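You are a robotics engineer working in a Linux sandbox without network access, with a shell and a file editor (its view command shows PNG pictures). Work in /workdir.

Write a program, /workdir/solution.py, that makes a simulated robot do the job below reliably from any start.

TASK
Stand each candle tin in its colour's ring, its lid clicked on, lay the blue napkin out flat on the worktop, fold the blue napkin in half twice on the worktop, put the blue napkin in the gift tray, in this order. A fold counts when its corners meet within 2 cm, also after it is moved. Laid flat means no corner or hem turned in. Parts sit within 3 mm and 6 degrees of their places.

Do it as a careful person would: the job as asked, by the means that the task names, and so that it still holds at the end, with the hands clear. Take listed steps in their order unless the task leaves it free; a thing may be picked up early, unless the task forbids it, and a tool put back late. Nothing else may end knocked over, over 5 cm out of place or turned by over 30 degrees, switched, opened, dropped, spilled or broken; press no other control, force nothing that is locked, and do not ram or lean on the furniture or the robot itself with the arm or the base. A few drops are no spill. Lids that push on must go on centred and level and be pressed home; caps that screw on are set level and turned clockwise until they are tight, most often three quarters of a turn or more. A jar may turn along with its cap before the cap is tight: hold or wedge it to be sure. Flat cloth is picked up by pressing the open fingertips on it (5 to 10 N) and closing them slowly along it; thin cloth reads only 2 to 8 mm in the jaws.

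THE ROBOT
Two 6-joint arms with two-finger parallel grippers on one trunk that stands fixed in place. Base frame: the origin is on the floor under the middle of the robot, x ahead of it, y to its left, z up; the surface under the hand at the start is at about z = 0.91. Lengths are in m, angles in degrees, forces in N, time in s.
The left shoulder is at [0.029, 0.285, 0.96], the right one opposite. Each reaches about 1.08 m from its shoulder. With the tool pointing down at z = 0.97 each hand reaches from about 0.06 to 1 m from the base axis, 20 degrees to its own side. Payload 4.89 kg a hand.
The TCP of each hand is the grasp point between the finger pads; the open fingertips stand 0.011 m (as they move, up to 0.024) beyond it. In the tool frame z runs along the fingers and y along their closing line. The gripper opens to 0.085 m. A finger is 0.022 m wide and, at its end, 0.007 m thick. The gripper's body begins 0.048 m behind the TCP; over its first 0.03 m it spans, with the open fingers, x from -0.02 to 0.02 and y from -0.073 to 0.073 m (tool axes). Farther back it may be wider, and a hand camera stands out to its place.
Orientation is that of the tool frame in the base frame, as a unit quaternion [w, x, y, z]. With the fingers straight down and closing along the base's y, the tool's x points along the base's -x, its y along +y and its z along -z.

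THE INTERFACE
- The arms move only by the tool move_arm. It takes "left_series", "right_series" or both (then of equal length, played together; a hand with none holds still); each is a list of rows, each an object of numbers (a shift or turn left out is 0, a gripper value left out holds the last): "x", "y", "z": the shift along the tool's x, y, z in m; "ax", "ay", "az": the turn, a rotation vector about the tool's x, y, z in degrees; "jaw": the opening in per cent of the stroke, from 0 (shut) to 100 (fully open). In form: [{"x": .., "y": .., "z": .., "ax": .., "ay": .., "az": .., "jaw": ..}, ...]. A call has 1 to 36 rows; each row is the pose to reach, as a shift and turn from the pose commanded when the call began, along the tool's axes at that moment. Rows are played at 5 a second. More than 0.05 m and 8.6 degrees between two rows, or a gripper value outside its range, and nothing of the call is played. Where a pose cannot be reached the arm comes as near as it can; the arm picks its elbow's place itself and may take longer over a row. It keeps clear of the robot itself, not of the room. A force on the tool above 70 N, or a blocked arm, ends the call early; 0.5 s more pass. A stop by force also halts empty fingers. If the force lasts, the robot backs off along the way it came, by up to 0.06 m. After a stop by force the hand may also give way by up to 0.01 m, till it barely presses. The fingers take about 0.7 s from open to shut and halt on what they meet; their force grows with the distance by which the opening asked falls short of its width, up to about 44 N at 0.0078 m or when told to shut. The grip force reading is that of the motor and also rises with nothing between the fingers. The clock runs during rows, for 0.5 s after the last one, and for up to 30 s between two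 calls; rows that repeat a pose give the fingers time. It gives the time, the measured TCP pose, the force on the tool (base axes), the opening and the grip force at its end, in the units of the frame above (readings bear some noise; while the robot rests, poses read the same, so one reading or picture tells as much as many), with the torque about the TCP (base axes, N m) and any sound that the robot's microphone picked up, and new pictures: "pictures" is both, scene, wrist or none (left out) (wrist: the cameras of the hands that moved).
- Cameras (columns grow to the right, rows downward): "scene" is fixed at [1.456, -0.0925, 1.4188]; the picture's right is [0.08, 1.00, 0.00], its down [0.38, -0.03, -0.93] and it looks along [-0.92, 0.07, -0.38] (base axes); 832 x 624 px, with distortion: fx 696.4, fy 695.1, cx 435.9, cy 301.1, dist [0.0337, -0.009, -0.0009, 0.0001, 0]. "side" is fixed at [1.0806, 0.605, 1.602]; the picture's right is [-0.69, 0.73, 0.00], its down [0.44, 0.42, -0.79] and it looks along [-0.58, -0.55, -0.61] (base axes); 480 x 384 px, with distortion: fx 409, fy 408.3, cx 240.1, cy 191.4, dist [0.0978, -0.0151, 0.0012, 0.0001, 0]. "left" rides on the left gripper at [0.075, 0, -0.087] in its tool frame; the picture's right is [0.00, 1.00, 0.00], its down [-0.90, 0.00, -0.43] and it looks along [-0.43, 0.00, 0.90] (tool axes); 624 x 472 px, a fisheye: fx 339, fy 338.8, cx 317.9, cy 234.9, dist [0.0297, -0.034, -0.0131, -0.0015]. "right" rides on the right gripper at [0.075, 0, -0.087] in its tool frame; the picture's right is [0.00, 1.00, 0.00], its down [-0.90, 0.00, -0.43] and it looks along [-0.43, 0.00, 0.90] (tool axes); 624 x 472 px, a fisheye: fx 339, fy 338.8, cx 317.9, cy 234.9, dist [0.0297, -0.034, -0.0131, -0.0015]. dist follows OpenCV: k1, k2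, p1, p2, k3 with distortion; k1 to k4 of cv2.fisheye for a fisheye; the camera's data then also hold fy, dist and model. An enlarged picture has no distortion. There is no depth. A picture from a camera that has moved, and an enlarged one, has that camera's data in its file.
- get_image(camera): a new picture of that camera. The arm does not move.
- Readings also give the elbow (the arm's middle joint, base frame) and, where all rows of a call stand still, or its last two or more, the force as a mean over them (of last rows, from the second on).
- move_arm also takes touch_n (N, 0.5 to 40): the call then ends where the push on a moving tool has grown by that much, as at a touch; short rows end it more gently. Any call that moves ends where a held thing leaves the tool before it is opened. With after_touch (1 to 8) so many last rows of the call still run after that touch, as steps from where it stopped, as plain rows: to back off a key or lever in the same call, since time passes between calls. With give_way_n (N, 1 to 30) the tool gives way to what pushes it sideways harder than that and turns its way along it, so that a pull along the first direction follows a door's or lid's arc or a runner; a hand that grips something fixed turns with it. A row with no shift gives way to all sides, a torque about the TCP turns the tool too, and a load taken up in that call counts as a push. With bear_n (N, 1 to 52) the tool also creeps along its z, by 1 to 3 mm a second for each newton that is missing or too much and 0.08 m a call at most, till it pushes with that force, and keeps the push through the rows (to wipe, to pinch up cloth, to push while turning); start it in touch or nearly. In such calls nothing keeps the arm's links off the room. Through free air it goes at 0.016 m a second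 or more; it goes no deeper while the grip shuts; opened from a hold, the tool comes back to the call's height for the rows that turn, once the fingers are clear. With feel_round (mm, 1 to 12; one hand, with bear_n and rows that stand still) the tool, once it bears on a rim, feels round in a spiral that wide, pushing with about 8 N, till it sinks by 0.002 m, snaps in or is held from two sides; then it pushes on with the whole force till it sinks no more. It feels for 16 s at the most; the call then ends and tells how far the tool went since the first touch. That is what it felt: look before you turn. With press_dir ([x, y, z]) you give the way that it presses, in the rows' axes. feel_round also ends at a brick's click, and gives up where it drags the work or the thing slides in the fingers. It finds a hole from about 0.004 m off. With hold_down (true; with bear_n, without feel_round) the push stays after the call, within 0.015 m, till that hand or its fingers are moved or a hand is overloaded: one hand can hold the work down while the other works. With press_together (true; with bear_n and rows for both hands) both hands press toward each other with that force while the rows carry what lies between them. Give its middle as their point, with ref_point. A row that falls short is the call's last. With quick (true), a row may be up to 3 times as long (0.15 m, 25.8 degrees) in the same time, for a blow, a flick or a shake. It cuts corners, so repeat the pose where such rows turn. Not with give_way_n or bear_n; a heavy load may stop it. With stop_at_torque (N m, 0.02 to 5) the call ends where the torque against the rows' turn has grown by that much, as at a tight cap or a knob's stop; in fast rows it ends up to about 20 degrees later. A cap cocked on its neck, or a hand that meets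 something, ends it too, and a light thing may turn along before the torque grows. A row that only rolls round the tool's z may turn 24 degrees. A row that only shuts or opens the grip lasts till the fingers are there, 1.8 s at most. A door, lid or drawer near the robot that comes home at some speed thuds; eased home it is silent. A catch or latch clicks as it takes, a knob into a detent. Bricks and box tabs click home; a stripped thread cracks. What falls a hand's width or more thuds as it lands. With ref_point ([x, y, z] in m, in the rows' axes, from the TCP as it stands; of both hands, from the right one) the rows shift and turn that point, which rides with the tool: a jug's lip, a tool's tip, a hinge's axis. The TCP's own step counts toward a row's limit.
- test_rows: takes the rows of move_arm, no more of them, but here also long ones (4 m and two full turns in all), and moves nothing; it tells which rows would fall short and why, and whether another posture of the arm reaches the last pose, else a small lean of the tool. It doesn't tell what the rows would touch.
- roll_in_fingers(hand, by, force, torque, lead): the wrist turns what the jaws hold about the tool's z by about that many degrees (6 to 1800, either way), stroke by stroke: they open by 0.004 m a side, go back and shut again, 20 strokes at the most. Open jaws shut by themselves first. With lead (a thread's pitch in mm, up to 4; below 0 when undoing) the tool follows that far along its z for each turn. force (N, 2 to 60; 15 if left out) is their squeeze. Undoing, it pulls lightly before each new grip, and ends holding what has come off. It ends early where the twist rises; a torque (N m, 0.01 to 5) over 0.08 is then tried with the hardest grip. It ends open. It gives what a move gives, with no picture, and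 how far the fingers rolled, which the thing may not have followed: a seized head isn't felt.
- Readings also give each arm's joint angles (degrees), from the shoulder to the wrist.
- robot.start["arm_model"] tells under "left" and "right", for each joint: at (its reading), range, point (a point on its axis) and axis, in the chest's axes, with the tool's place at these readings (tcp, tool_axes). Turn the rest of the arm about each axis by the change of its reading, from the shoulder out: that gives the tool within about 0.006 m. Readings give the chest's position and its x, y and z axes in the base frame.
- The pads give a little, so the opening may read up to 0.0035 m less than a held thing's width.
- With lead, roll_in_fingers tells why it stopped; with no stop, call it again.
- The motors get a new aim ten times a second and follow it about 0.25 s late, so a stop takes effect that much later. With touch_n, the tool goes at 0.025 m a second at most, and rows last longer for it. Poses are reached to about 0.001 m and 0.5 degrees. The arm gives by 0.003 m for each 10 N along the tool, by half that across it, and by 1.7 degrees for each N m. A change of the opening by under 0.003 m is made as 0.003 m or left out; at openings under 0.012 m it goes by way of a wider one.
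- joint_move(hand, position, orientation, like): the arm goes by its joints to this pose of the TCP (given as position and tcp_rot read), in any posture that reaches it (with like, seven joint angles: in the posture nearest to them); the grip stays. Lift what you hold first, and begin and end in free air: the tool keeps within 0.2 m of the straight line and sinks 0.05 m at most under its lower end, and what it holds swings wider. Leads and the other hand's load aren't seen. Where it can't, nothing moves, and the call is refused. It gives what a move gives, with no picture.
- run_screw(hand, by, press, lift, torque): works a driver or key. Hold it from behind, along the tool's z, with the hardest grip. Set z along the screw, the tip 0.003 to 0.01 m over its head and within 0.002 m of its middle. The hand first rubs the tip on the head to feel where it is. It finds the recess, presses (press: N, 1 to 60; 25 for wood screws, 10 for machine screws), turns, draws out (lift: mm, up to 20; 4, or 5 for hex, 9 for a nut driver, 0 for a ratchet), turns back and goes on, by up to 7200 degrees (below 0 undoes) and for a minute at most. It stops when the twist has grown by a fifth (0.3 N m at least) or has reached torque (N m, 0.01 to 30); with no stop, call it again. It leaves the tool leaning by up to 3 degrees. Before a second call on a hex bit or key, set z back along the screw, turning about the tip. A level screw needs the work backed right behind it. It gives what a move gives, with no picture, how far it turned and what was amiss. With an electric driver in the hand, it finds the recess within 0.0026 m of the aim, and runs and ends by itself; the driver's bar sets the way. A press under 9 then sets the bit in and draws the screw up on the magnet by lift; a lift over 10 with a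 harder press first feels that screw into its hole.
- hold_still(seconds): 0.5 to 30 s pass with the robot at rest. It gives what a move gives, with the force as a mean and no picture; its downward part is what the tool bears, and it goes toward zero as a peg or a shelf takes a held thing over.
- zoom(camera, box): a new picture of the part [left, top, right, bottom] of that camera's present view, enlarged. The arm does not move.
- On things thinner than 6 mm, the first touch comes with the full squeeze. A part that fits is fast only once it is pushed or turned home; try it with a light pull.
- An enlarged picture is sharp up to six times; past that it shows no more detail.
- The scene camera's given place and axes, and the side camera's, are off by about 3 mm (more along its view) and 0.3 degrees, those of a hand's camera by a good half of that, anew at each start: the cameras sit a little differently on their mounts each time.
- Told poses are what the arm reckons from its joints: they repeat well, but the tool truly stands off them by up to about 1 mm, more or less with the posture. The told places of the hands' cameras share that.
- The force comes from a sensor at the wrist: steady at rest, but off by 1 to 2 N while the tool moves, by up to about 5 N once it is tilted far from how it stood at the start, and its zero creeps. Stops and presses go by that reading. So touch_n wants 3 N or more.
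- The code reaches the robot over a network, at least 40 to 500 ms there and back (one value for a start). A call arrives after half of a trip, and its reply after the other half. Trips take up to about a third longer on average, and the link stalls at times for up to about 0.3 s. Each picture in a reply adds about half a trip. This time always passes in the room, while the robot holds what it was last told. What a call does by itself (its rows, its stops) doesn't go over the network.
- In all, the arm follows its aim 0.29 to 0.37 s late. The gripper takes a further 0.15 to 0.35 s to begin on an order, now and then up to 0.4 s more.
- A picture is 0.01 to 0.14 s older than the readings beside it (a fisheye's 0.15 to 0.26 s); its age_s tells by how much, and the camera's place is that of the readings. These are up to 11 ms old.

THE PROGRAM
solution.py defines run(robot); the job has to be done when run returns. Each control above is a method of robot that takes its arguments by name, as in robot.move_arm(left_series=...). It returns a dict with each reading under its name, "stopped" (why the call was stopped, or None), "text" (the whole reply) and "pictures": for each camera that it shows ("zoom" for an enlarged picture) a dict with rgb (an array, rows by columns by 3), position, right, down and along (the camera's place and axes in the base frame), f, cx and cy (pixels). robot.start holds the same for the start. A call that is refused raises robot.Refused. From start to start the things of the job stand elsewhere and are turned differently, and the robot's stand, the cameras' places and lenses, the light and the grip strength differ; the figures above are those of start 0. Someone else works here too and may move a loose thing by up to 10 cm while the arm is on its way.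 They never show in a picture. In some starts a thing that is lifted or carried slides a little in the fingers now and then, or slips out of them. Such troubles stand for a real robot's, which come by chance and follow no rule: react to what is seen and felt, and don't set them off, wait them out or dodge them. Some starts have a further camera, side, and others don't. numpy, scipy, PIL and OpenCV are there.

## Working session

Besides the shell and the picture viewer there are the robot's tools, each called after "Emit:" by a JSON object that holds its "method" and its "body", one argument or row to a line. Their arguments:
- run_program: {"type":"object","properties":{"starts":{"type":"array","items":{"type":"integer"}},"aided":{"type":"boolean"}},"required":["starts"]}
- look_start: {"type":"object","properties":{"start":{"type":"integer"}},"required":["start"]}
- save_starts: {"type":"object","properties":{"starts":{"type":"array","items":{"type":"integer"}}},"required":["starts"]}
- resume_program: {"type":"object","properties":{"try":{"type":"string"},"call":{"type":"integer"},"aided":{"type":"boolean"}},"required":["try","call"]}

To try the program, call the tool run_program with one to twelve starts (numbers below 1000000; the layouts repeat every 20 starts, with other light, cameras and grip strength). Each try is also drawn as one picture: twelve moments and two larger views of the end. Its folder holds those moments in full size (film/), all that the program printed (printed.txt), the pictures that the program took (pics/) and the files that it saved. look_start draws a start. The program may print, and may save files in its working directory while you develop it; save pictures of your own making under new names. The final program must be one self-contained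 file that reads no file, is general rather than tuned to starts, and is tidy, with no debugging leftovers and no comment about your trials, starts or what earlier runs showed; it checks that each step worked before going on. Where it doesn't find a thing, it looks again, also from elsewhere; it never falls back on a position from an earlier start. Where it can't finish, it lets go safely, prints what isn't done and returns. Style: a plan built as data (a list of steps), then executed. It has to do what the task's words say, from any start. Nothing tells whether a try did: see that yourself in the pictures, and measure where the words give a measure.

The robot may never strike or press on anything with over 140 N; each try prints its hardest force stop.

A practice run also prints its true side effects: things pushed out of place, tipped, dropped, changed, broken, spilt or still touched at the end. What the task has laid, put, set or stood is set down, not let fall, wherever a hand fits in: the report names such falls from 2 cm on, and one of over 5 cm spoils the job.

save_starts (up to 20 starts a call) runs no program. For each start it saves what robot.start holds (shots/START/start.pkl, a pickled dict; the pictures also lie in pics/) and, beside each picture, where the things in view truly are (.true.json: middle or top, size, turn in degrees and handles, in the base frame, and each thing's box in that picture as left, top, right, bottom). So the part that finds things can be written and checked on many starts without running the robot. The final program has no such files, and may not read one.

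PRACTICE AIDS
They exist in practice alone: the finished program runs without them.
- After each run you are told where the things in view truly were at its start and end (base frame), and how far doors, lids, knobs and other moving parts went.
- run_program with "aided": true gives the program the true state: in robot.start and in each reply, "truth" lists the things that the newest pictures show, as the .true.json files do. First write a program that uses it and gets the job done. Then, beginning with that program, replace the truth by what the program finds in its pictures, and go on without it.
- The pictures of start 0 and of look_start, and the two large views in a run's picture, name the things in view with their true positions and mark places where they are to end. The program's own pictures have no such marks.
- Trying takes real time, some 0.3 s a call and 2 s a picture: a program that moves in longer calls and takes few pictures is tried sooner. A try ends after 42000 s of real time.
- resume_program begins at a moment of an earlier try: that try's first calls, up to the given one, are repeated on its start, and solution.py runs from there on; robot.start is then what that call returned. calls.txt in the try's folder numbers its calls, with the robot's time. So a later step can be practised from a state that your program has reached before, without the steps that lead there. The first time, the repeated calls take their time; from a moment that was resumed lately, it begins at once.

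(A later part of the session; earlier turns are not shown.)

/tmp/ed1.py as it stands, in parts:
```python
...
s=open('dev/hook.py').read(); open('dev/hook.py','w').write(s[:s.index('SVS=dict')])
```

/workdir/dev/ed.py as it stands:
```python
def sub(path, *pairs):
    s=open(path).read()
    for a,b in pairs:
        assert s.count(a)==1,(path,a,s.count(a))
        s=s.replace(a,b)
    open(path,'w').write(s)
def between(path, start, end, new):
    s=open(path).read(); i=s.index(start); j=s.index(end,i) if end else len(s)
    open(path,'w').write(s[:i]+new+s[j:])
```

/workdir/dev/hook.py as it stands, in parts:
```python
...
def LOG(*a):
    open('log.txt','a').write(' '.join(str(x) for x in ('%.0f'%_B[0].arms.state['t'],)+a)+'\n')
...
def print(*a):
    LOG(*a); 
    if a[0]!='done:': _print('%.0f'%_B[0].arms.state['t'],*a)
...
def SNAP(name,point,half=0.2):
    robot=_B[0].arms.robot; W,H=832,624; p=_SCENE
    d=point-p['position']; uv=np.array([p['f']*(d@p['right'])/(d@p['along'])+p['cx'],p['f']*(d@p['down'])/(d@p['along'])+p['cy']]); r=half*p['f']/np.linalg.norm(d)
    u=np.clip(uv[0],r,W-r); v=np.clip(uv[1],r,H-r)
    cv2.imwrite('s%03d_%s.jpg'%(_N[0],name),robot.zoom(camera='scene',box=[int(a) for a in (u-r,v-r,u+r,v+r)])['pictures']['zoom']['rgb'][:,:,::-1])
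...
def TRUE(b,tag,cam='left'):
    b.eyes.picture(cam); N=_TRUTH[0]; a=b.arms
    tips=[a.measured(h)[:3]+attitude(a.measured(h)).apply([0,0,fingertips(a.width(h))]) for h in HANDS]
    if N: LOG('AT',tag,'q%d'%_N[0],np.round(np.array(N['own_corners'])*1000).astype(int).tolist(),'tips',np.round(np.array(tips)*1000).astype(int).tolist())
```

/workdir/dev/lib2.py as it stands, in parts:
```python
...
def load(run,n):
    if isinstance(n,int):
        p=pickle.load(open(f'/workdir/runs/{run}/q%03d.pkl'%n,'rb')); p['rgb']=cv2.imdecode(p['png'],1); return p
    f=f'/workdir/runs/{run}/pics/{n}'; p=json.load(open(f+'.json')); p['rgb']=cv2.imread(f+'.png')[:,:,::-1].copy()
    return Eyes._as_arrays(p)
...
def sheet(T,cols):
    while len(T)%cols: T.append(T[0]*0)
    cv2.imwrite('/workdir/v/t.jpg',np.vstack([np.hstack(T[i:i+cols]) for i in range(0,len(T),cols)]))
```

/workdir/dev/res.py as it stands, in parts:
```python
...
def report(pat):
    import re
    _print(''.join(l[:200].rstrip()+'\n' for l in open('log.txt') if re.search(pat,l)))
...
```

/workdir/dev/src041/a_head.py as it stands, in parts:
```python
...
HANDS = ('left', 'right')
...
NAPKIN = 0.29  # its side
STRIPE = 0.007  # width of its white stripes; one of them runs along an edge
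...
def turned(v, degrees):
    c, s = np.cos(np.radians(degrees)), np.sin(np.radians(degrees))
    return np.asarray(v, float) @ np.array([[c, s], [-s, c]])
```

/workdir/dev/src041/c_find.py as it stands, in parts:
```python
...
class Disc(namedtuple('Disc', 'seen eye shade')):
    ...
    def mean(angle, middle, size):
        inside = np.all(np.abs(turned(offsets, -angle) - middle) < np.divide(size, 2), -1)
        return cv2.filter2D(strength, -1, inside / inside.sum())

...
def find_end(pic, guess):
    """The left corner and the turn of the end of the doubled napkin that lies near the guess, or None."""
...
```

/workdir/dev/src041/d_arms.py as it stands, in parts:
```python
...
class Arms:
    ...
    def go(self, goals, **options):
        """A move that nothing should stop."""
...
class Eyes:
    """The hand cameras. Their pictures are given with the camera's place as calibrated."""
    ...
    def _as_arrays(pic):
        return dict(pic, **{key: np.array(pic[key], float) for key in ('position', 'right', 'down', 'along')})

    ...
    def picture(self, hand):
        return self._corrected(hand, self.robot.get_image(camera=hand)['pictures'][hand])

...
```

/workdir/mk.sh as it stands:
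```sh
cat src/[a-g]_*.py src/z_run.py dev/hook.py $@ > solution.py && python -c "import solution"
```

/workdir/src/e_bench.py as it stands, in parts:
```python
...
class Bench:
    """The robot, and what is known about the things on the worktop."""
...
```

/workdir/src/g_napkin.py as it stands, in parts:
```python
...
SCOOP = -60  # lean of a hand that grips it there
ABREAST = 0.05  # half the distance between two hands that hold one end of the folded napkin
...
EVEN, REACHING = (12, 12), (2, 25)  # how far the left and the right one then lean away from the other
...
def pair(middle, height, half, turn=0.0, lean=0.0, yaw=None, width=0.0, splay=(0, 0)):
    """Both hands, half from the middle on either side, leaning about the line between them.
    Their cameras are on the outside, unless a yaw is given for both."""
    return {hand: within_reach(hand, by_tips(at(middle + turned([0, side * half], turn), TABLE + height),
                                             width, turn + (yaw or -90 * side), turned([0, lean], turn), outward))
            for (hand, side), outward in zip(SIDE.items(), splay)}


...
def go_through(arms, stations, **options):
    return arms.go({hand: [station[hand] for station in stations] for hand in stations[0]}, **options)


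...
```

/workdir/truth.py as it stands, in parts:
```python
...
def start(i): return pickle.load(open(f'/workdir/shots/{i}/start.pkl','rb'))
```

View /workdir/runs/041_start1044/film.png

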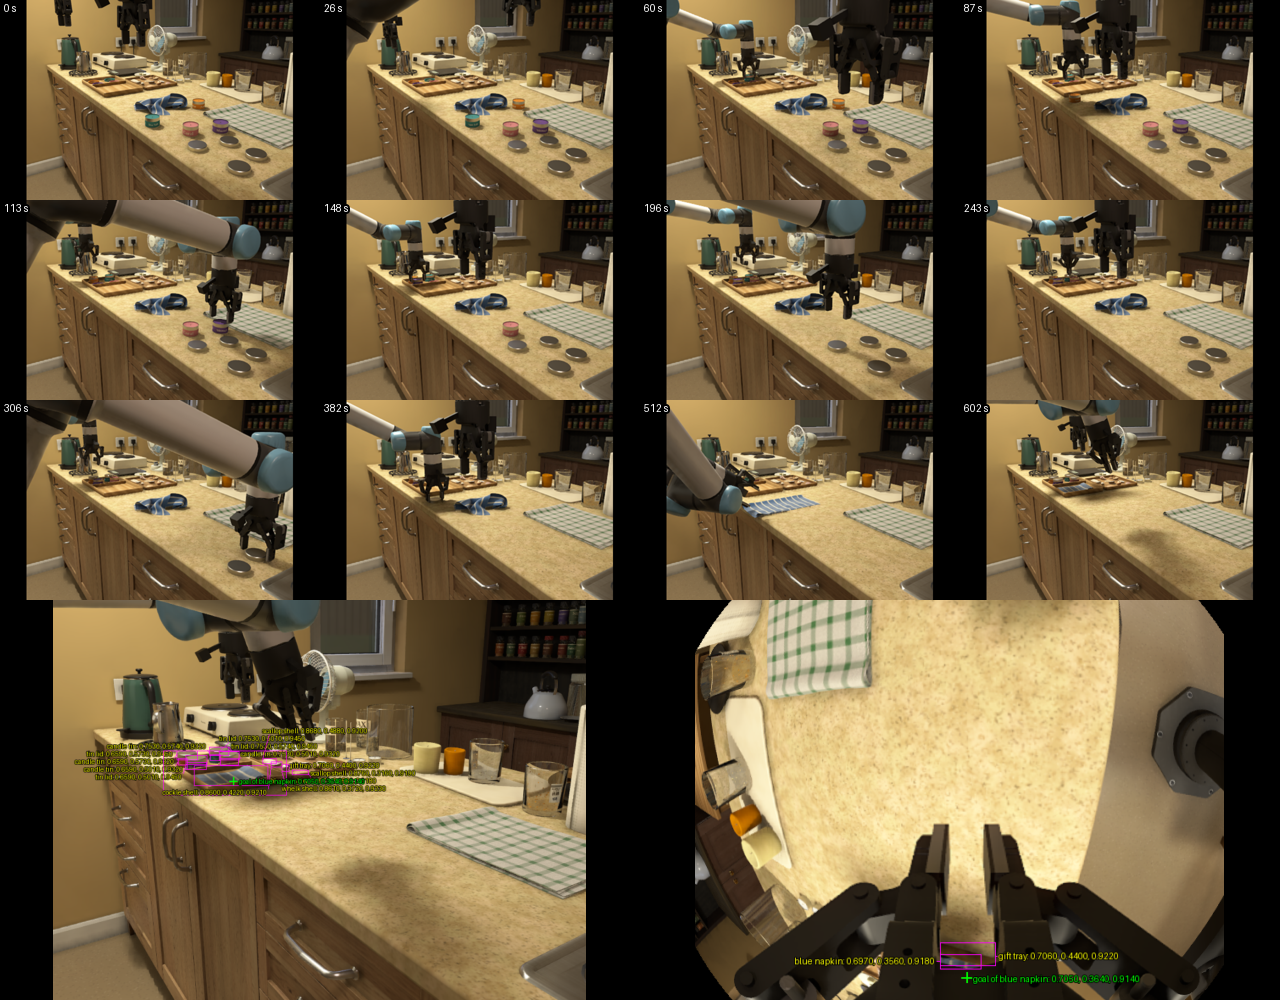

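```bash
cd /workdir && cat dev/t_at.py dev/lib2.py dev/naponly.py; cat dev/hook.py | head -90; ls runs | tail -70 | tr '\n' ' '
```

```text
import sys,glob,re,ast,numpy as np
for d in sorted(glob.glob(f'runs/{sys.argv[1]}_start*')):
    L=open(d+'/log.txt').read().split('\n'); out=[]; last=None
    for i,l in enumerate(L):
        m=re.search(r'AT (\w+) q(\d+) (\[\[.*?\]\]) tips (.*)',l)
        if m:
            C=np.array(ast.literal_eval(m[3])); T=np.array(ast.literal_eval(m[4]))
            if m[1].startswith('f1'): out.append('%s 30:%s 21:%s'%(m[1],(C[3]-C[0]).tolist(),(C[2]-C[1]).tolist()))
            elif m[1]=='f2grip': out.append('\n     bite %s'%(T[:,0].mean()-np.sort(C[:,0])[:2]))
            elif m[1]=='f2up': lo=np.argsort(C[:,2])[:2]; hi=np.argsort(C[:,2])[2:]; lo.sort(); hi.sort(); B=C[lo,0]; out.append('lo%s %s'%(lo,B))
            else: out.append('%s top%s bot%s z%s tip%d'%(m[1][2:],C[hi,0]-B[0],C[lo,0]-B[0],C[hi,2]-910,T[:,0].mean()-B[0]))
        if ' base ' in l: out.append(l.split('base')[1]+'\n    ')
        if ' half ' in l: out.append('half %.3f'%float(l.split()[2]))
    print(d[-3:],' '.join(out))
import cv2,numpy as np,pickle,re,glob,sys,json
LOG=lambda *a:None
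exec(''.join(open(f'/workdir/src/{n}.py').read() for n in ('a_head','b_see','c_find','d_arms')))
def load(run,n):
    if isinstance(n,int):
        p=pickle.load(open(f'/workdir/runs/{run}/q%03d.pkl'%n,'rb')); p['rgb']=cv2.imdecode(p['png'],1); return p
    f=f'/workdir/runs/{run}/pics/{n}'; p=json.load(open(f+'.json')); p['rgb']=cv2.imread(f+'.png')[:,:,::-1].copy()
    return Eyes._as_arrays(p)
def top(p,xy,half,size,z=.912,gamma=.8):
    v=TopView(p,np.array(xy),half,z,2*half/(size-1)); return np.ascontiguousarray((255*(v.rgb[::-1,::-1,::-1]/255)**gamma).astype(np.uint8))[:size,:size]
def sheet(T,cols):
    while len(T)%cols: T.append(T[0]*0)
    cv2.imwrite('/workdir/v/t.jpg',np.vstack([np.hstack(T[i:i+cols]) for i in range(0,len(T),cols)]))

LAY_FLAT=LAY_FLAT._replace(tries=3)
PLAN=PLAN[:2]+[LAY_FLAT]+[s._replace(tries=2) for s in PLAN[-3:]]
_rec=recover
def recover(b):
    _rec(b)
    if isinstance(__import__('sys').exc_info()[1],Rumpled): PLAN[:]=[s._replace(tries=0) for s in PLAN]; globals()['LAY_FLAT']=PLAN[2]

# ---- dev harness
import time as _time, pickle as _pickle
_T0=_time.time(); _B=[None]; _N=[0]
def LOG(*a):
    open('log.txt','a').write(' '.join(str(x) for x in ('%.0f'%_B[0].arms.state['t'],)+a)+'\n')
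_print=print
def print(*a):
    LOG(*a); 
    if a[0]!='done:': _print('%.0f'%_B[0].arms.state['t'],*a)
_init=Bench.__init__
def _i(s,r): _B[0]=s; _init(s,r)
_TRUTH=[None]
Bench.__init__=_i
_play=Arms._play
def _p(s,paths,options):
    r=_play(s,paths,options)
    extra=[l for l in r['text'].split('\n') if not l.startswith(('left','right','t:','chest')) and 'as much as was asked' not in l and l.strip()]
    if extra: LOG('  TEXT',list(paths),{k:v for k,v in options.items()},' | '.join(extra)[:260])
    for h,p in paths.items():
        d=s.measured(h)-p[-1][0]
        if not r['stopped'] and 'bear_n' not in options and np.linalg.norm(d[:3])>0.004: LOG('  SHORT',h,np.round(p[-1][0],3),np.round(d,3),s.force(h))
    return r
Arms._play=_p
_corr=Eyes._corrected
def _c(s,hand,pic):
    pic=_corr(s,hand,pic); _N[0]+=1
    _pickle.dump({k:v for k,v in pic.items() if k!='rgb'}|dict(hand=hand,t=s.arms.state['t'],png=cv2.imencode('.png',pic['rgb'])[1]),open('q%03d.pkl'%_N[0],'wb')); return pic
Eyes._corrected=_c
_fit=fit_circle
def fit_circle(pic,guess,shape,**k):
    r=_fit(pic,guess,shape,**k); LOG('  fit q%d'%_N[0],{TIN:'tin',LID:'lid',RING:'ring'}[shape],np.round(r[0],4),np.round((r[0]-guess)*1000,1),round(r[1],1),round(r[2],2)); return r
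_fd=find_discs
def find_discs(*a):
    D=_fd(*a); LOG('  discs q%d'%_N[0],' '.join('%s(%.2f,%.2f)[%.2f,%.2f]'%(colour_of(d.shade),*d.seen[:2],*d.shade) for d in D)); return D
_run=run
def run(robot):
    _run(robot); b=_B[0]; LOG('cal',b.eyes.error,'edge',b.edge,'tray',b.tray,b.tray_turn,'real',round(_time.time()-_T0))

def _pic(s,hand):
    r=s.robot.get_image(camera=hand); n=[t for t in r.get('truth',[]) if t['name']=='blue napkin']; _TRUTH[0]=n[0] if n else None
    return s._corrected(hand,r['pictures'][hand])
Eyes.picture=_pic
def LOGCLOTH(c):
    N=_TRUTH[0]; step=[f.function for f in __import__('inspect').stack(0) if f.function in ('lay_flat','fold_once','fold_again','put_in_tray')]
    LOG('CLOTH q%d'%_N[0],step[:1],'sides',np.round(c.sides*1000).astype(int),'bulge %.0f area %.3f turn %.0f blunt %.0f'%(c.bulge*1000,c.area/NAPKIN**2,c.turn,c.blunt.max()*1000),np.round(c.corners*1000).astype(int).tolist())
    if N:
        C=np.array(N['own_corners']); D=np.linalg.norm(C[:,None]-C[None],axis=-1)
        LOG('  TRUE',np.round(C*1000).astype(int).tolist(),'open',N['lies_open'],'top',N['top_z'],'d',np.round(np.sort(D[np.triu_indices(4,1)])*1000).astype(int))
    im=np.ascontiguousarray(c.view.rgb[::-1,::-1,::-1].astype(np.uint8)); px=lambda p: tuple(int(a) for a in (len(im)-1-c.view.pixel(p))[::-1])
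    for k in c.corners: cv2.circle(im,px(k),2,(0,0,255),-1)
    for k in (N['own_corners'] if N else []): cv2.circle(im,px(k[:2]),2,(0,255,0),-1)
    cv2.imwrite('c%03d_%s.jpg'%(_N[0],step[0] if step else ''),im[100:-100,100:-100] if len(im)>500 else im)
def SNAP(name,point,half=0.2):
    robot=_B[0].arms.robot; W,H=832,624; p=_SCENE
    d=point-p['position']; uv=np.array([p['f']*(d@p['right'])/(d@p['along'])+p['cx'],p['f']*(d@p['down'])/(d@p['along'])+p['cy']]); r=half*p['f']/np.linalg.norm(d)
    u=np.clip(uv[0],r,W-r); v=np.clip(uv[1],r,H-r)
    cv2.imwrite('s%03d_%s.jpg'%(_N[0],name),robot.zoom(camera='scene',box=[int(a) for a in (u-r,v-r,u+r,v+r)])['pictures']['zoom']['rgb'][:,:,::-1])
def WRIST(name,h):
    cv2.imwrite('w%03d_%s.jpg'%(_N[0],name),(255*(_B[0].arms.robot.get_image(camera=h)['pictures'][h]['rgb'][60:420,130:500,::-1]/255.)**0.7).astype(np.uint8))
_run2=run
def run(robot):
    global _SCENE
    _SCENE=Eyes._as_arrays((robot.start['pictures'].get('scene') or robot.get_image(camera='scene')['pictures']['scene']))
    _run2(robot)
V={}
def FAIL(what,b):
    if V.get('fail')==what:
        V['fail']='done'
        if what=='drop': b.arms.grip(['right'],.03); b.arms.grip(['right'],0,rows=4)
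        else: raise Rumpled('forced')

def TRUE(b,tag,cam='left'):
    b.eyes.picture(cam); N=_TRUTH[0]; a=b.arms
    tips=[a.measured(h)[:3]+attitude(a.measured(h)).apply([0,0,fingertips(a.width(h))]) for h in HANDS]
    if N: LOG('AT',tag,'q%d'%_N[0],np.round(np.array(N['own_corners'])*1000).astype(int).tolist(),'tips',np.round(np.array(tips)*1000).astype(int).tolist())
031_start304 031_start312 031_start318 031_start321 031_start327 032_start1020 032_start1022 032_start1023 032_start1025 032_start1027 032_start1028 032_start1029 032_start1031 032_start1034 032_start1035 032_start1038 032_start1039 033_start1031 034_start1031 035_start400 035_start402 035_start403 035_start405 035_start407 035_start408 035_start409 035_start411 035_start414 035_start415 035_start418 035_start419 036_start407 037_start407 038_start411 039_start420 039_start423 039_start425 039_start427 039_start428 039_start431 039_start435 039_start438 039_start447 039_start451 039_start467 039_start487 040_start420 040_start423 040_start425 040_start427 040_start428 040_start429 040_start431 040_start438 040_start447 040_start451 040_start467 040_start487 041_start1040 041_start1041 041_start1042 041_start1043 041_start1044 041_start1045 041_start1046 041_start1047 041_start1048 041_start1049 041_start1050 041_start1051 
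```

```bash
cd /workdir && cat > dev/t_d.py <<'EOF'
import sys,glob,re,ast,numpy as np
# mean offset top-bottom (x/y) at each stage from f2held on
for run in sys.argv[1:]:
  for d in sorted(glob.glob(f'runs/{run}_start*')):
    out=[]; lo=None; sh=''
    for l in open(d+'/log.txt'):
        m=re.search(r'(?:AT (\w+) q\d+|TRUE) (\[\[.*?\]\])',l)
        if not m: continue
        C=np.array(ast.literal_eval(m[2]),float); tag=m[1] or 'seen'
        if tag=='f2up': lo=np.sort(np.argsort(C[:,2])[:2]); hi=np.sort(np.argsort(C[:,2])[2:]); out=[]; sh='shear %+d %+d'%(C[lo[1],0]-C[lo[0],0],C[hi[1],0]-C[hi[0],0])
        elif lo is not None and not tag.startswith('f1'):
            v=C[hi].mean(0)-C[lo].mean(0); out.append('%s %+.0f/%+.0f'%(tag,v[0],v[1])); D=np.linalg.norm(C[:,None]-C[None],axis=-1).max()
    if out: print(d[5:8],d.split('start')[1],sh,' '.join(out[:7]),'max %.0f'%D)
EOF
python dev/t_d.py 035 040; tail -42 runs/041_start1044/calls.txt | cut -c1-150; ls runs/041_start1044/pics | tail -16 | tr '\n' ' '
```

```text
035 400 shear +6 -1 f2held +0/-1 f2open -2/-1 f2out -6/-1 seen -6/-1 seen -2/-0 max 7
035 402 shear +3 -1 f2held +7/-1 f2open +5/+2 f2out +0/-0 seen +0/-0 seen +3/+2 max 11
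035 403 shear +6 -1 f2held +8/-2 f2open +4/-1 f2out +0/-2 seen +0/-2 seen +2/-2 max 10
035 405 shear +5 +0 f2held -2/-1 f2open -3/+0 f2out -10/+1 seen -10/+1 seen -8/+0 max 14
035 407 shear +18 +0 f2held -7/-10 f2open -10/-10 f2out -14/-12 seen -14/-12 seen -16/-10 max 33
035 408 shear +9 +0 f2held +8/-2 f2open +6/-2 f2out +2/-3 seen +2/-3 seen +5/-3 max 14
035 409 shear +5 -1 f2held -0/-2 f2open -3/-2 f2out -6/-3 seen -6/-3 seen -3/-2 max 7
035 411 shear +4 -1 f2held +6/+0 f2open +2/+0 f2out -1/-0 seen -1/-0 seen +3/+0 max 7
035 414 shear -2 -1 f2held +3/+0 f2open +0/+2 f2out -4/+1 seen -4/+1 seen -1/+0 max 8
035 415 shear +3 +0 f2held +5/-1 f2open +2/-0 f2out -2/-2 seen -2/-2 seen +2/-2 max 11
035 418 shear +3 +0 f2held +2/-4 f2open -3/-2 seen -7/-2 seen -7/-2 seen -6/+0 max 8
035 419 shear +2 -1 f2held +5/+0 f2open +2/+2 f2out -2/+1 seen -2/+1 seen +1/+3 max 9
040 425 shear +5 -1 f2held -6/-1 f2open -8/+0 f2out -12/-0 seen -12/-0 seen -6/-1 max 11
040 427 shear +2 -1 f2held +6/-5 f2open +3/-3 f2out +0/-5 seen +0/-5 seen +5/-4 max 10
040 428 shear -4 +0 f2held +14/+2 f2open +10/+2 f2out +5/+3 seen +5/+3 seen +4/+4 seen +4/+4 seen +4/+4 max 297
040 429 shear +1 +0 f2held +5/-2 f2open +2/-2 f2out +1/-2 seen +1/-2 seen +0/-2 seen +4/-2 max 8
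040 431 shear +6 -1 f2held +6/-4 f2open +7/-3 f2out +2/-4 seen +2/-4 seen +6/-4 max 15
040 438 shear +5 -1 f2held +4/-3 f2open +2/-2 f2out -2/-4 seen -2/-4 seen +2/-4 max 12
040 447 shear +14 -1 f2held +2/-4 f2open +2/-4 f2out -2/-5 seen -2/-5 seen +4/-3 max 11
040 451 shear +5 -1 f2held +8/+4 f2open +8/+4 f2out +2/+4 seen +2/+4 seen +5/+3 max 12
040 467 shear +4 -1 f2held +5/-2 f2open +2/-2 f2out -2/-3 seen -2/-3 seen -4/-3 seen -4/-3 seen +2/-2 max 9
040 487 shear +20 -1 f2held -1/-4 f2open -2/-4 f2out -6/-6 seen -6/-6 seen +0/-5 max 13
240 467.8 s move_arm
241 469.0 s move_arm
242 483.0 s move_arm
243 484.4 s move_arm
244 486.9 s move_arm
245 488.4 s move_arm
246 493.5 s move_arm
247 497.7 s move_arm
248 499.1 s move_arm
249 501.4 s move_arm
250 504.0 s move_arm
251 506.2 s move_arm
252 506.4 s get_image
253 512.1 s move_arm
254 513.2 s move_arm
255 515.2 s move_arm
256 516.6 s move_arm
257 525.6 s move_arm
258 530.1 s move_arm
259 536.0 s move_arm
260 540.1 s move_arm
261 540.3 s get_image
262 544.1 s move_arm
263 545.7 s move_arm
264 548.3 s move_arm
265 550.7 s move_arm
266 554.5 s move_arm
267 554.8 s get_image
268 558.4 s move_arm
269 558.6 s get_image
270 564.7 s move_arm
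271 566.1 s move_arm
272 568.1 s move_arm
273 569.6 s move_arm
274 579.0 s move_arm
275 585.4 s move_arm
276 590.0 s move_arm
277 591.6 s move_arm
278 594.2 s move_arm
279 597.3 s move_arm
280 601.1 s move_arm
281 601.4 s get_image
256_left.json 256_left.png 270_left.json 270_left.png 279_left.json 279_left.png 294_left.json 294_left.png 305_left.json 305_left.png 311_left.json 311_left.png 313_left.json 313_left.png 327_left.json 327_left.png 
```

```bash
cd /workdir && cat > dev/t_bite.py <<'EOF'
import sys,glob,re,ast,numpy as np
R=[]
for run in sys.argv[1:]:
  for d in sorted(glob.glob(f'runs/{run}_start*')):
    S={}
    for l in open(d+'/log.txt'):
        m=re.search(r'CLOTH q(\d+).*?(\[\[.*\]\])',l)
        if m: seen=np.array(ast.literal_eval(m[2]),float); q=int(m[1])
        m=re.search(r'  TRUE (\[\[.*?\]\])',l)
        if m: true=np.array(ast.literal_eval(m[1]),float)
        if 'near end' in l: wf='True' in l
        m=re.search(r'AT (\w+) q(\d+) (\[\[.*?\]\]) tips (.*)',l)
        if m:
            S[m[1]]=(np.array(ast.literal_eval(m[3]),float),np.array(ast.literal_eval(m[4]),float),int(m[2]))
            if m[1]=='f2grip': S['seen'],S['true'],S['wf'],S['q']=seen,true,wf,q
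        m=re.search(r'base \[.*?\] (\S+) (\S+) \[(.*?)\] bite (\S+) edge (\S+)',l)
        if m: S['turn'],S['askew'],S['base'],S['bite'],S['edge']=float(m[1]),float(m[2]),np.array(m[3].split(),float)*1000,float(m[4])*1000,float(m[5])*1000
        if 'AT f2held' in l and 'f2up' in S and 'f2grip' in S:
            C=S['f2up'][0]; lo=np.sort(np.argsort(C[:,2])[:2]); hi=np.sort(np.argsort(C[:,2])[2:]); e=S['edge']; T=S['true']; s=S['seen']
            G,tg,_=S['f2grip']; H,th,_=S['f2held']
            print(d[5:8],d.split('start')[1],'q%d/%d'%(S['q'],S['f2up'][2]),'wf',int(S['wf']),'e%.0f'%e,'seen near %+.0f %+.0f far %.0f %.0f'%(*(s[:2,0]-e),*(s[[3,2],0]-e)),'| true near',T[hi,0]-e,'z',T[hi,2]-910,'far',T[lo,0]-e,
              '| grip',G[hi,0]-e,'tip%+.0f'%(tg[1,0]-e),'bite est %.0f held %.0f'%(S['bite'],th[1,0]+.2*(th[1,0]-th[0,0])-H[hi,0].mean()),
              '| base err %+.1f'%(S['base'][0]+70*np.sin(np.radians(S['turn']))-C[lo,0].mean()),'at %+.0f'%(C[lo,0].mean()-e),'z',C[lo,2]-910,'moved %+.0f'%(H[lo,0].mean()-C[lo,0].mean()),'d %+.0f'%(H[hi,0].mean()-H[lo,0].mean()))
EOF
python dev/t_bite.py 035 040 | sed 's/\. /  /g; s/\.\]/]/g; s/  */ /g'
```

```text
035 400 q14/17 wf 1 e461 seen near -17 -19 far 267 269 | true near [-14 -18] z [ 6 -5] far [277 275] | grip [-12 -14] tip+0 bite est 19 held 13 | base err -1.1 at -16 z [-4 2] moved +6 d +0
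035 402 q14/17 wf 1 e410 seen near -14 -18 far 269 269 | true near [-12 -14] z [15 -3] far [277 275] | grip [-11 -9] tip+1 bite est 18 held 10 | base err -1.7 at -20 z [-5 -3] moved -0 d +7
035 403 q14/17 wf 1 e511 seen near -16 -17 far 268 268 | true near [-11 -17] z [ 3 -3] far [276 275] | grip [ -9 -13] tip-1 bite est 18 held 10 | base err +0.9 at -14 z [-3 1] moved +0 d +8
035 405 q14/17 wf 1 e560 seen near -15 -10 far 269 271 | true near [-10 -17] z [ 6 -3] far [279 274] | grip [ -9 -13] tip-1 bite est 16 held 10 | base err -1.2 at -18 z [-3 -1] moved +5 d -2
035 407 q16/19 wf 1 e462 seen near -16 -15 far 269 270 | true near [-14 -14] z [-1 -9] far [275 259] | grip [-14 -12] tip-1 bite est 17 held 12 | base err -6.6 at -2 z [1 2] moved +4 d -7
035 408 q14/17 wf 1 e559 seen near -16 -16 far 267 268 | true near [-11 -18] z [ 4 -4] far [277 274] | grip [ -9 -15] tip+1 bite est 19 held 13 | base err +1.6 at -8 z [-2 1] moved +0 d +8
035 409 q14/17 wf 1 e460 seen near -16 -14 far 267 271 | true near [-12 -16] z [ 4 -4] far [278 276] | grip [ -9 -11] tip+0 bite est 17 held 10 | base err -0.3 at -18 z [-4 0] moved +6 d -0
035 411 q14/17 wf 1 e361 seen near -17 -16 far 269 271 | true near [-11 -14] z [11 -2] far [278 276] | grip [-10 -11] tip+0 bite est 18 held 10 | base err -1.1 at -21 z [-8 -3] moved +0 d +6
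035 414 q18/21 wf 1 e461 seen near -13 -21 far 270 269 | true near [-18 -14] z [-2 -7] far [275 280] | grip [-15 -11] tip-1 bite est 19 held 12 | base err -3.5 at -18 z [-2 0] moved +4 d +3
035 415 q14/17 wf 1 e510 seen near -16 -22 far 265 269 | true near [-19 -10] z [ 1 -8] far [271 267] | grip [-16 -9] tip+0 bite est 22 held 13 | base err -8.1 at -14 z [-8 -4] moved -3 d +5
035 418 q14/17 wf 1 e412 seen near -16 -16 far 270 271 | true near [-13 -14] z [ 1 -2] far [276 276] | grip [-11 -10] tip+0 bite est 17 held 9 | base err -2.9 at -20 z [-4 0] moved +3 d +2
035 419 q14/17 wf 1 e511 seen near -14 -17 far 269 271 | true near [-10 -15] z [15 -5] far [278 278] | grip [-10 -12] tip+0 bite est 18 held 11 | base err -2.0 at -21 z [-6 0] moved +0 d +5
040 425 q14/17 wf 1 e560 seen near -17 -18 far 268 269 | true near [-13 -18] z [ 1 -4] far [276 275] | grip [-10 -14] tip+0 bite est 16 held 12 | base err +1.5 at -10 z [0 1] moved +10 d -6
040 427 q16/19 wf 1 e462 seen near -17 -13 far 269 271 | true near [-12 -13] z [ 0 -2] far [277 277] | grip [-10 -9] tip-1 bite est 17 held 8 | base err -2.7 at -18 z [-9 -6] moved -1 d +6
040 428 q24/27 wf 0 e559 seen near -12 -7 far 274 279 | true near [-14 -8] z [-3 1] far [274 280] | grip [-10 -6] tip+0 bite est 20 held 8 | base err +3.1 at -19 z [ -2 -10] moved +2 d +14
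040 429 q26/29 wf 0 e460 seen near -10 -4 far 277 283 | true near [-11 -11] z [2 5] far [281 282] | grip [ -9 -11] tip+0 bite est 15 held 9 | base err +1.2 at -18 z [12 -4] moved +0 d +5
040 431 q18/21 wf 1 e362 seen near -17 -17 far 269 270 | true near [-12 -17] z [13 -5] far [277 275] | grip [-11 -13] tip+0 bite est 16 held 12 | base err +2.8 at -12 z [0 1] moved +0 d +6
040 438 q14/17 wf 1 e412 seen near -17 -20 far 267 267 | true near [-16 -23] z [ 3 -4] far [274 273] | grip [-14 -18] tip-1 bite est 18 held 14 | base err +1.8 at -14 z [-3 1] moved +0 d +4
040 447 q18/21 wf 1 e461 seen near -17 -16 far 265 268 | true near [-14 -16] z [ 2 -3] far [272 260] | grip [-11 -11] tip+0 bite est 19 held 12 | base err -4.5 at -11 z [-5 1] moved -2 d +2
040 451 q15/18 wf 1 e360 seen near -18 -16 far 269 272 | true near [-12 -18] z [ 4 -6] far [278 276] | grip [-10 -14] tip+1 bite est 18 held 13 | base err +3.8 at -10 z [-1 0] moved +0 d +8
040 467 q16/19 wf 1 e462 seen near -18 -15 far 267 269 | true near [-14 -16] z [ 0 -4] far [275 273] | grip [-11 -12] tip+0 bite est 18 held 12 | base err -1.9 at -17 z [-5 -1] moved -0 d +5
040 487 q16/19 wf 1 e462 seen near -16 -20 far 267 277 | true near [-11 -18] z [ 3 -3] far [281 257] | grip [-10 -16] tip-1 bite est 14 held 11 | base err -1.9 at -1 z [1 3] moved -4 d -1
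```

```bash
cd /workdir && cat dev/res.py dev/r2.py; for s in 1043 1044 1051 1049; do echo $s; grep get_image runs/041_start$s/calls.txt | tail -7 | tr '\n' ';'; echo; done;  sed -n 250,262p runs/041_start1044/calls.txt | tr '\n' ';'
```

```text
# resume harness: rebuild the bench
def resumed(robot,filled=True):
    robot.start['pictures']={h:robot.get_image(camera=h)['pictures'][h] for h in HANDS}
    robot.start.update({k:v for k,v in robot.hold_still(seconds=.5).items() if k!='pictures'})
    global _SCENE
    _SCENE=Eyes._as_arrays(robot.get_image(camera='scene')['pictures']['scene'])
    b=Bench(robot); b.filled=[filled]*4; b.survey_tray()
    b.calibrate('left',at(b.slots()[0],LID_TOP if filled else RING_TOP),LID if filled else RING,(-90,90)); b.survey_tray()
    b.middle=b.tray[1]-.47
    b.edge=round((b.tray[0]-.148-.007)/.05)*.05+.011; LOG('edge',b.edge,b.eyes.error)
    return b
def report(pat):
    import re
    _print(''.join(l[:200].rstrip()+'\n' for l in open('log.txt') if re.search(pat,l)))
def ZOOM(b,name,point,half=.04,hand='left'):
    cv2.imwrite('z_%s.jpg'%name,b.eyes.close_up(hand,point,half)['rgb'][:,:,::-1])
def run(robot):
    b=resumed(robot,False); b.hem_faces=(-1,0); arms=b.arms
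    c=look_at_napkin(b); SNAP('before',at(c.corners[0],.915),.06)
    try:
        spots={}
        for h,k in zip(HANDS,(0,1)):
            out=unit(c.corners[k]-c.centre)
            spots[h]=(c.nearest(c.corners[k])-.008*out,(heading(out)+90)%180-90-90*SIDE[h])
        come_down(b,spots,0.0)
        arms.play({h:[(arms.aim[h],None)]*15 for h in HANDS},bear_n=25)
        LOG('half',arms.force('left'),arms.force('right'))
        lift_off(arms,HANDS)
        b.cloth=look_at_napkin(b); SNAP('after',at(b.cloth.corners[0],.915),.06)
        fold_once(b)
    except Trouble as t: print(t)
    report('TRUE|AT|half')
1043
219 444.7 s get_image;227 460.5 s get_image;241 497.3 s get_image;250 528.2 s get_image;256 543.3 s get_image;258 547.5 s get_image;270 587.9 s get_image;
1044
230 446.9 s get_image;238 462.4 s get_image;252 506.4 s get_image;261 540.3 s get_image;267 554.8 s get_image;269 558.6 s get_image;281 601.4 s get_image;
1051
287 539.7 s get_image;301 572.8 s get_image;310 602.6 s get_image;316 616.7 s get_image;324 631.0 s get_image;326 634.0 s get_image;338 669.9 s get_image;
1049
228 501.8 s get_image;236 519.3 s get_image;250 561.4 s get_image;259 593.2 s get_image;265 609.4 s get_image;267 613.5 s get_image;279 654.5 s get_image;
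250 504.0 s move_arm;251 506.2 s move_arm;252 506.4 s get_image;253 512.1 s move_arm;254 513.2 s move_arm;255 515.2 s move_arm;256 516.6 s move_arm;257 525.6 s move_arm;258 530.1 s move_arm;259 536.0 s move_arm;260 540.1 s move_arm;261 540.3 s get_image;262 544.1 s move_arm;
```

```bash
cd /workdir && cat > dev/r3.py <<'EOF'
def run(robot):
    robot.start['pictures']={h:robot.get_image(camera=h)['pictures'][h] for h in HANDS}
    robot.start.update({k:v for k,v in robot.hold_still(seconds=.5).items() if k!='pictures'})
    global _SCENE
    _SCENE=Eyes._as_arrays(robot.get_image(camera='scene')['pictures']['scene'])
    b=bench=Bench(robot); arms=b.arms; b.edge=.560; y=.02 if 0 else (arms.aim['left'][1]+arms.aim['right'][1])/2; bite=.018; flap=NAPKIN/2-bite; half=.0705; askew=0
    def page(angle): return NAPKIN / 2 + flap * np.cos(np.radians(angle)), 0.012 + 0.8 * flap * np.sin(np.radians(angle))
    def see(tag):
        pic=b.eyes.picture('left'); f=find_end(pic,np.array([b.edge,y])); LOG('END',tag,f and (np.round(f[0],4),round(f[1],1)))
        TRUE(b,tag,'right'); SNAP(tag,np.array([b.edge+.07,y,.95]),.13); return f
    corner,turn=see('a105'); base=corner-turned([STRIPE,half+.0015],turn)
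    def over_base(run, z, lean, width=0.0):
        return pair(base + turned([run, 0], turn), z, ABREAST, turn - askew, lean, width=width, splay=EVEN)
    for angle in range(120,181,15):
        arms.go(over_base(*page(angle), SCOOP * min((angle - 105) / 60, 1)),step=.02); see('a%d'%angle)
    gap = max(map(arms.width, HANDS)) + 0.01
    arms.go(over_base(bite, 0.01 + gap / 2, SCOOP, gap), width=gap, rest=3); see('open')
    go_through(arms, [over_base(-0.022, 0.008 + gap / 2, SCOOP, gap), over_base(-0.025, 0.05, -40, gap)], step=0.01); see('out')
    report('END|AT')
EOF
./mk.sh dev/res.py dev/r3.py
```

```text
(no output)
```

Emit:
{"method": "resume_program", "body": {
  "try": "041_start1044",
  "call": 261,
  "aided": true
}}

```text
start 1044: the program ran to its end; ended at 564 s after 35 calls; force stops 0; side effects: none; picture: runs/042_start1044/film.png
truly, at the start (base frame, m): candle tin middle [0.617, -0.143, 0.927], turned 99.0 degrees; candle tin middle [0.681, -0.27, 0.927], turned -58.0 degrees; candle tin middle [0.87, -0.086, 0.927], turned -103.0 degrees; candle tin middle [0.775, -0.306, 0.927], turned -32.0 degrees; tin lid middle [0.637, -0.356, 0.916], turned -95.0 degrees; tin lid middle [0.647, -0.498, 0.916], turned 29.0 degrees; tin lid middle [0.734, -0.385, 0.916], turned -91.0 degrees; tin lid middle [0.735, -0.478, 0.916], turned 178.0 degrees; blue napkin middle [0.761, 0.002, 0.927], its own corners [[0.781, 0.041, 0.911], [0.82, -0.043, 0.911], [0.726, -0.092, 0.911], [0.669, 0.101, 0.911]], 29% lying open; worktop top [0.95, 0.12, 0.91], turned -90.0 degrees; gift tray top [0.705, 0.364, 0.914], turned -90.0 degrees
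truly, at the end (base frame, m): candle tin middle [0.753, 0.574, 0.932], turned 99.0 degrees; candle tin middle [0.753, 0.501, 0.932], turned -57.0 degrees; candle tin middle [0.659, 0.573, 0.932], turned -102.0 degrees; candle tin middle [0.659, 0.501, 0.932], turned -32.0 degrees; tin lid middle [0.753, 0.574, 0.945], turned -94.0 degrees; tin lid middle [0.753, 0.501, 0.945], turned 30.0 degrees; tin lid middle [0.659, 0.573, 0.945], turned -91.0 degrees; tin lid middle [0.659, 0.501, 0.945], turned 179.0 degrees; blue napkin middle [0.617, 0.028, 0.914], its own corners [[0.545, -0.042, 0.91], [0.543, -0.035, 0.924], [0.546, -0.028, 0.916], [0.552, -0.041, 0.912]], 26% lying open; worktop top [0.95, 0.12, 0.91], turned -90.0 degrees; gift tray top [0.705, 0.364, 0.914], turned -90.0 degrees; gift tray middle [0.706, 0.44, 0.922], turned -90.0 degrees; top linen drawer unit drawer middle [0.792, -0.255, 0.776], slid to -0.0 (shut 0.0, open 0.475); scallop shell middle [0.876, 0.316, 0.919], turned -134.0 degrees
truly, parts that move: kitchen scale tare button slides from 0 (shut) to 2 (open) mm: -0 at the start, -0 to -0 on the way, -0 at the end; top linen drawer unit drawer slides from 0 (shut) to 475 (open) mm: -0 at the start, -0 to -0 on the way, -0 at the end; second linen drawer unit drawer slides from 0 (shut) to 475 (open) mm: 0 at the start, 0 to 0 on the way, 0 at the end; right glassware cupboard door turns from 0 (shut) to 94 (open) degrees: 0 at the start, 0 to 0 on the way, 0 at the end
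542 END a105 (array([0.5588, 0.1018]), np.float32(0.5))
542 AT a105 q2 [[547, -46, 910], [658, -50, 1031], [658, -42, 1036], [555, -44, 912]] tips [[658, 69, 1021], [658, -29, 1020]]
545 END a120 (array([0.5582, 0.1021]), np.float32(1.2))
545 AT a120 q4 [[547, -46, 910], [632, -40, 1021], [630, -33, 1026], [555, -44, 912]] tips [[633, 81, 1010], [634, -20, 1010]]
548 END a135 (array([0.5578, 0.1016]), np.float32(1.7))
548 AT a135 q6 [[547, -46, 910], [603, -40, 1004], [600, -33, 1007], [555, -44, 912]] tips [[607, 80, 993], [608, -20, 994]]
551 END a150 (array([0.558 , 0.1018]), np.float32(1.3))
551 AT a150 q8 [[547, -46, 910], [580, -40, 982], [577, -33, 984], [555, -44, 912]] tips [[588, 80, 973], [588, -20, 973]]
553 END a165 None
553 AT a165 q10 [[547, -46, 910], [565, -41, 954], [562, -33, 955], [555, -44, 912]] tips [[575, 80, 949], [575, -21, 948]]
556 END a180 None
556 AT a180 q12 [[544, -40, 910], [561, -40, 928], [558, -33, 929], [551, -40, 912]] tips [[570, 80, 921], [571, -20, 922]]
558 END open (array([0.5376, 0.096 ]), np.float32(12.7))
558 AT open q14 [[545, -42, 910], [553, -34, 943], [552, -28, 935], [552, -41, 911]] tips [[571, 80, 926], [571, -20, 926]]
562 END out (array([0.5541, 0.1056]), np.float32(-1.3))
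562 AT out q16 [[545, -42, 910], [543, -35, 924], [546, -28, 916], [552, -41, 912]] tips [[527, 79, 961], [528, -21, 960]]
```

```bash
cd /workdir && cat > /tmp/s.py <<'EOF'
exec(open('dev/lib2.py').read())
T=[cv2.resize((255*(cv2.imread(f)/255.)**.7).astype(np.uint8),(380,380))[60:347] for f in sorted(glob.glob('runs/042_start1044/s0*.jpg'))]
T+=[cv2.resize((255*(load('042_start1044',q)['rgb'][:,:,::-1]/255.)**.8).astype(np.uint8),(380,287)) for q in (1,5,7,9)]
sheet(T,4)
EOF
python /tmp/s.py
```

```text
(no output)
```

View /workdir/v/t.jpg

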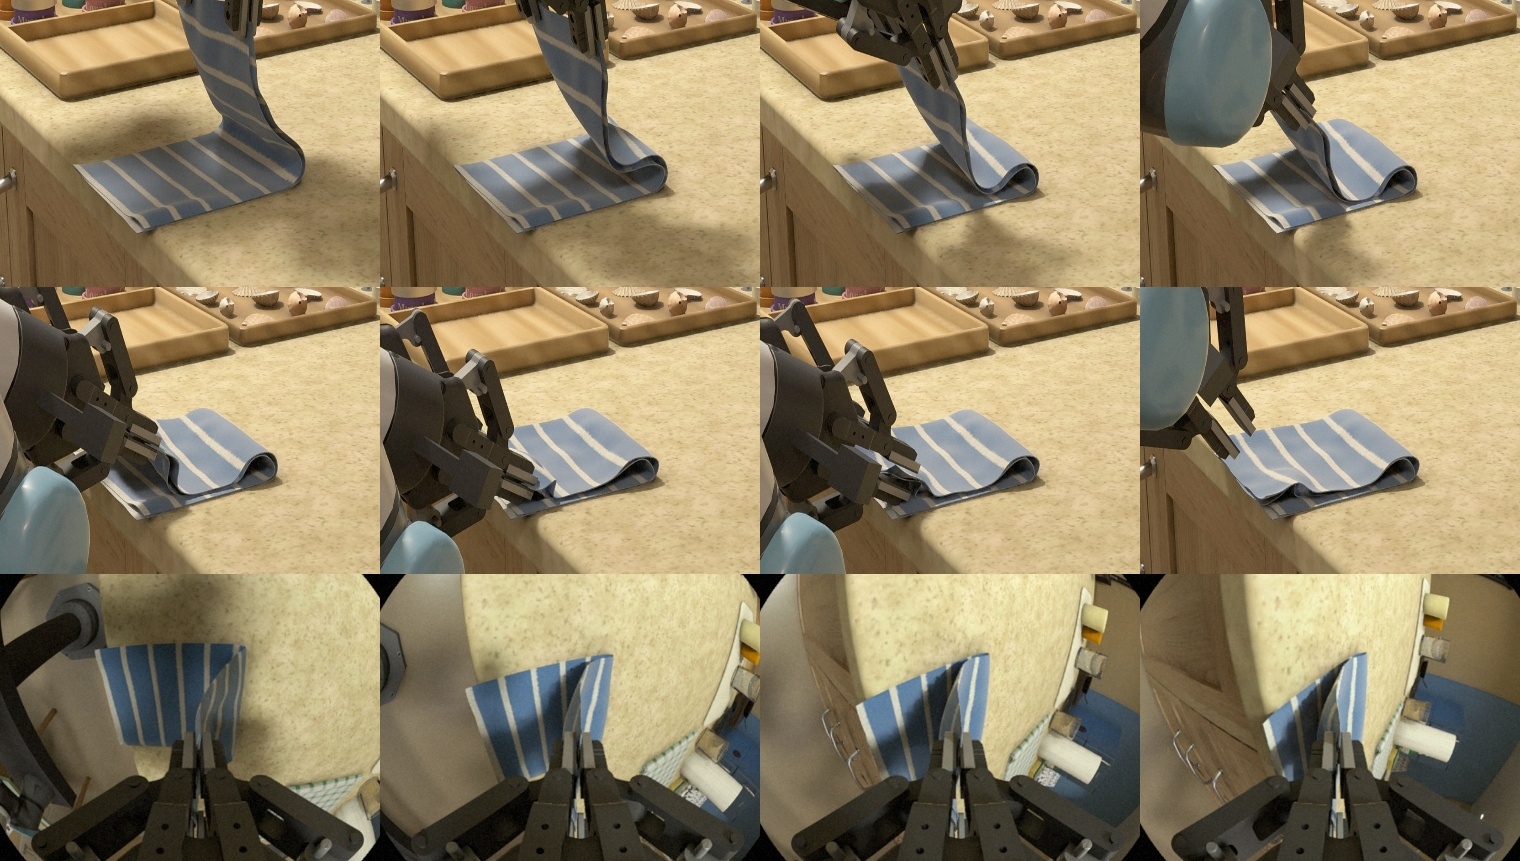

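```bash
cd /workdir && python - <<'EOF'
import sys; sys.path.insert(0,'dev')
from ed import sub
sub('dev/r3.py',('''    for angle in range(120,181,15):
        arms.go(over_base(*page(angle), SCOOP * min((angle - 105) / 60, 1)),step=.02); see('a%d'%angle)
''','''    for k,stop in enumerate(((.085,.085,-22),(.062,.058,-44),(.044,.036,-60),(.03,.02,-60),(.014,.012,-60))):
        arms.go(over_base(*stop),step=.02); see('b%d'%k)
    bite=.014
'''),("report('END|AT')","report('AT')"))
EOF
./mk.sh dev/res.py dev/r3.py
```

```text
(no output)
```

Emit:
{"method": "resume_program", "body": {
  "try": "041_start1044",
  "call": 261,
  "aided": true
}}

```text
start 1044: the program ran to its end; ended at 563 s after 35 calls; force stops 0; side effects: none; picture: runs/043_start1044/film.png
truly, at the start (base frame, m): candle tin middle [0.617, -0.143, 0.927], turned 99.0 degrees; candle tin middle [0.681, -0.27, 0.927], turned -58.0 degrees; candle tin middle [0.87, -0.086, 0.927], turned -103.0 degrees; candle tin middle [0.775, -0.306, 0.927], turned -32.0 degrees; tin lid middle [0.637, -0.356, 0.916], turned -95.0 degrees; tin lid middle [0.647, -0.498, 0.916], turned 29.0 degrees; tin lid middle [0.734, -0.385, 0.916], turned -91.0 degrees; tin lid middle [0.735, -0.478, 0.916], turned 178.0 degrees; blue napkin middle [0.761, 0.002, 0.927], its own corners [[0.781, 0.041, 0.911], [0.82, -0.043, 0.911], [0.726, -0.092, 0.911], [0.669, 0.101, 0.911]], 29% lying open; worktop top [0.95, 0.12, 0.91], turned -90.0 degrees; gift tray top [0.705, 0.364, 0.914], turned -90.0 degrees
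truly, at the end (base frame, m): candle tin middle [0.753, 0.574, 0.932], turned 99.0 degrees; candle tin middle [0.753, 0.501, 0.932], turned -57.0 degrees; candle tin middle [0.659, 0.501, 0.932], turned -32.0 degrees; tin lid middle [0.753, 0.574, 0.945], turned -94.0 degrees; tin lid middle [0.753, 0.501, 0.945], turned 30.0 degrees; tin lid middle [0.659, 0.501, 0.945], turned 179.0 degrees; blue napkin middle [0.617, 0.03, 0.913], its own corners [[0.549, -0.049, 0.91], [0.554, -0.038, 0.924], [0.549, -0.033, 0.916], [0.556, -0.047, 0.912]], 26% lying open; worktop top [0.95, 0.12, 0.91], turned -90.0 degrees; gift tray top [0.705, 0.364, 0.914], turned -90.0 degrees; gift tray middle [0.706, 0.44, 0.922], turned -90.0 degrees; top linen drawer unit drawer middle [0.792, -0.255, 0.776], slid to -0.0 (shut 0.0, open 0.475); scallop shell middle [0.876, 0.316, 0.919], turned -134.0 degrees
truly, parts that move: top linen drawer unit drawer slides from 0 (shut) to 475 (open) mm: -0 at the start, -0 to -0 on the way, -0 at the end
542 AT a105 q2 [[547, -46, 910], [658, -50, 1031], [658, -42, 1036], [555, -44, 912]] tips [[658, 69, 1020], [658, -29, 1020]]
546 AT b0 q4 [[547, -46, 910], [635, -40, 1006], [632, -32, 1010], [555, -44, 912]] tips [[637, 81, 995], [639, -20, 995]]
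548 AT b1 q6 [[547, -46, 910], [607, -40, 977], [604, -33, 979], [555, -44, 912]] tips [[614, 81, 968], [615, -20, 968]]
551 AT b2 q8 [[547, -46, 910], [587, -40, 953], [584, -33, 954], [555, -44, 912]] tips [[595, 79, 946], [597, -20, 946]]
553 AT b3 q10 [[549, -48, 911], [573, -41, 936], [570, -33, 937], [556, -46, 912]] tips [[583, 80, 930], [583, -21, 930]]
555 AT b4 q12 [[549, -49, 911], [557, -41, 928], [554, -33, 929], [556, -47, 912]] tips [[567, 79, 922], [567, -20, 922]]
558 AT open q14 [[549, -49, 910], [560, -38, 936], [554, -32, 934], [556, -47, 912]] tips [[566, 80, 925], [567, -21, 927]]
562 AT out q16 [[549, -49, 910], [554, -38, 924], [549, -33, 916], [556, -47, 912]] tips [[528, 79, 960], [529, -21, 960]]
```

```bash
cd /workdir && cat > dev/t_snap.py <<'EOF'
exec(open('dev/lib2.py').read())
T=[cv2.resize((255*(cv2.imread(f)/255.)**.7).astype(np.uint8),(320,320))[50:290] for f in sorted(glob.glob('runs/%s*/s0*.jpg'%sys.argv[1]))]
sheet(T,4)
EOF
python dev/t_snap.py 043
```

```text
(no output)
```

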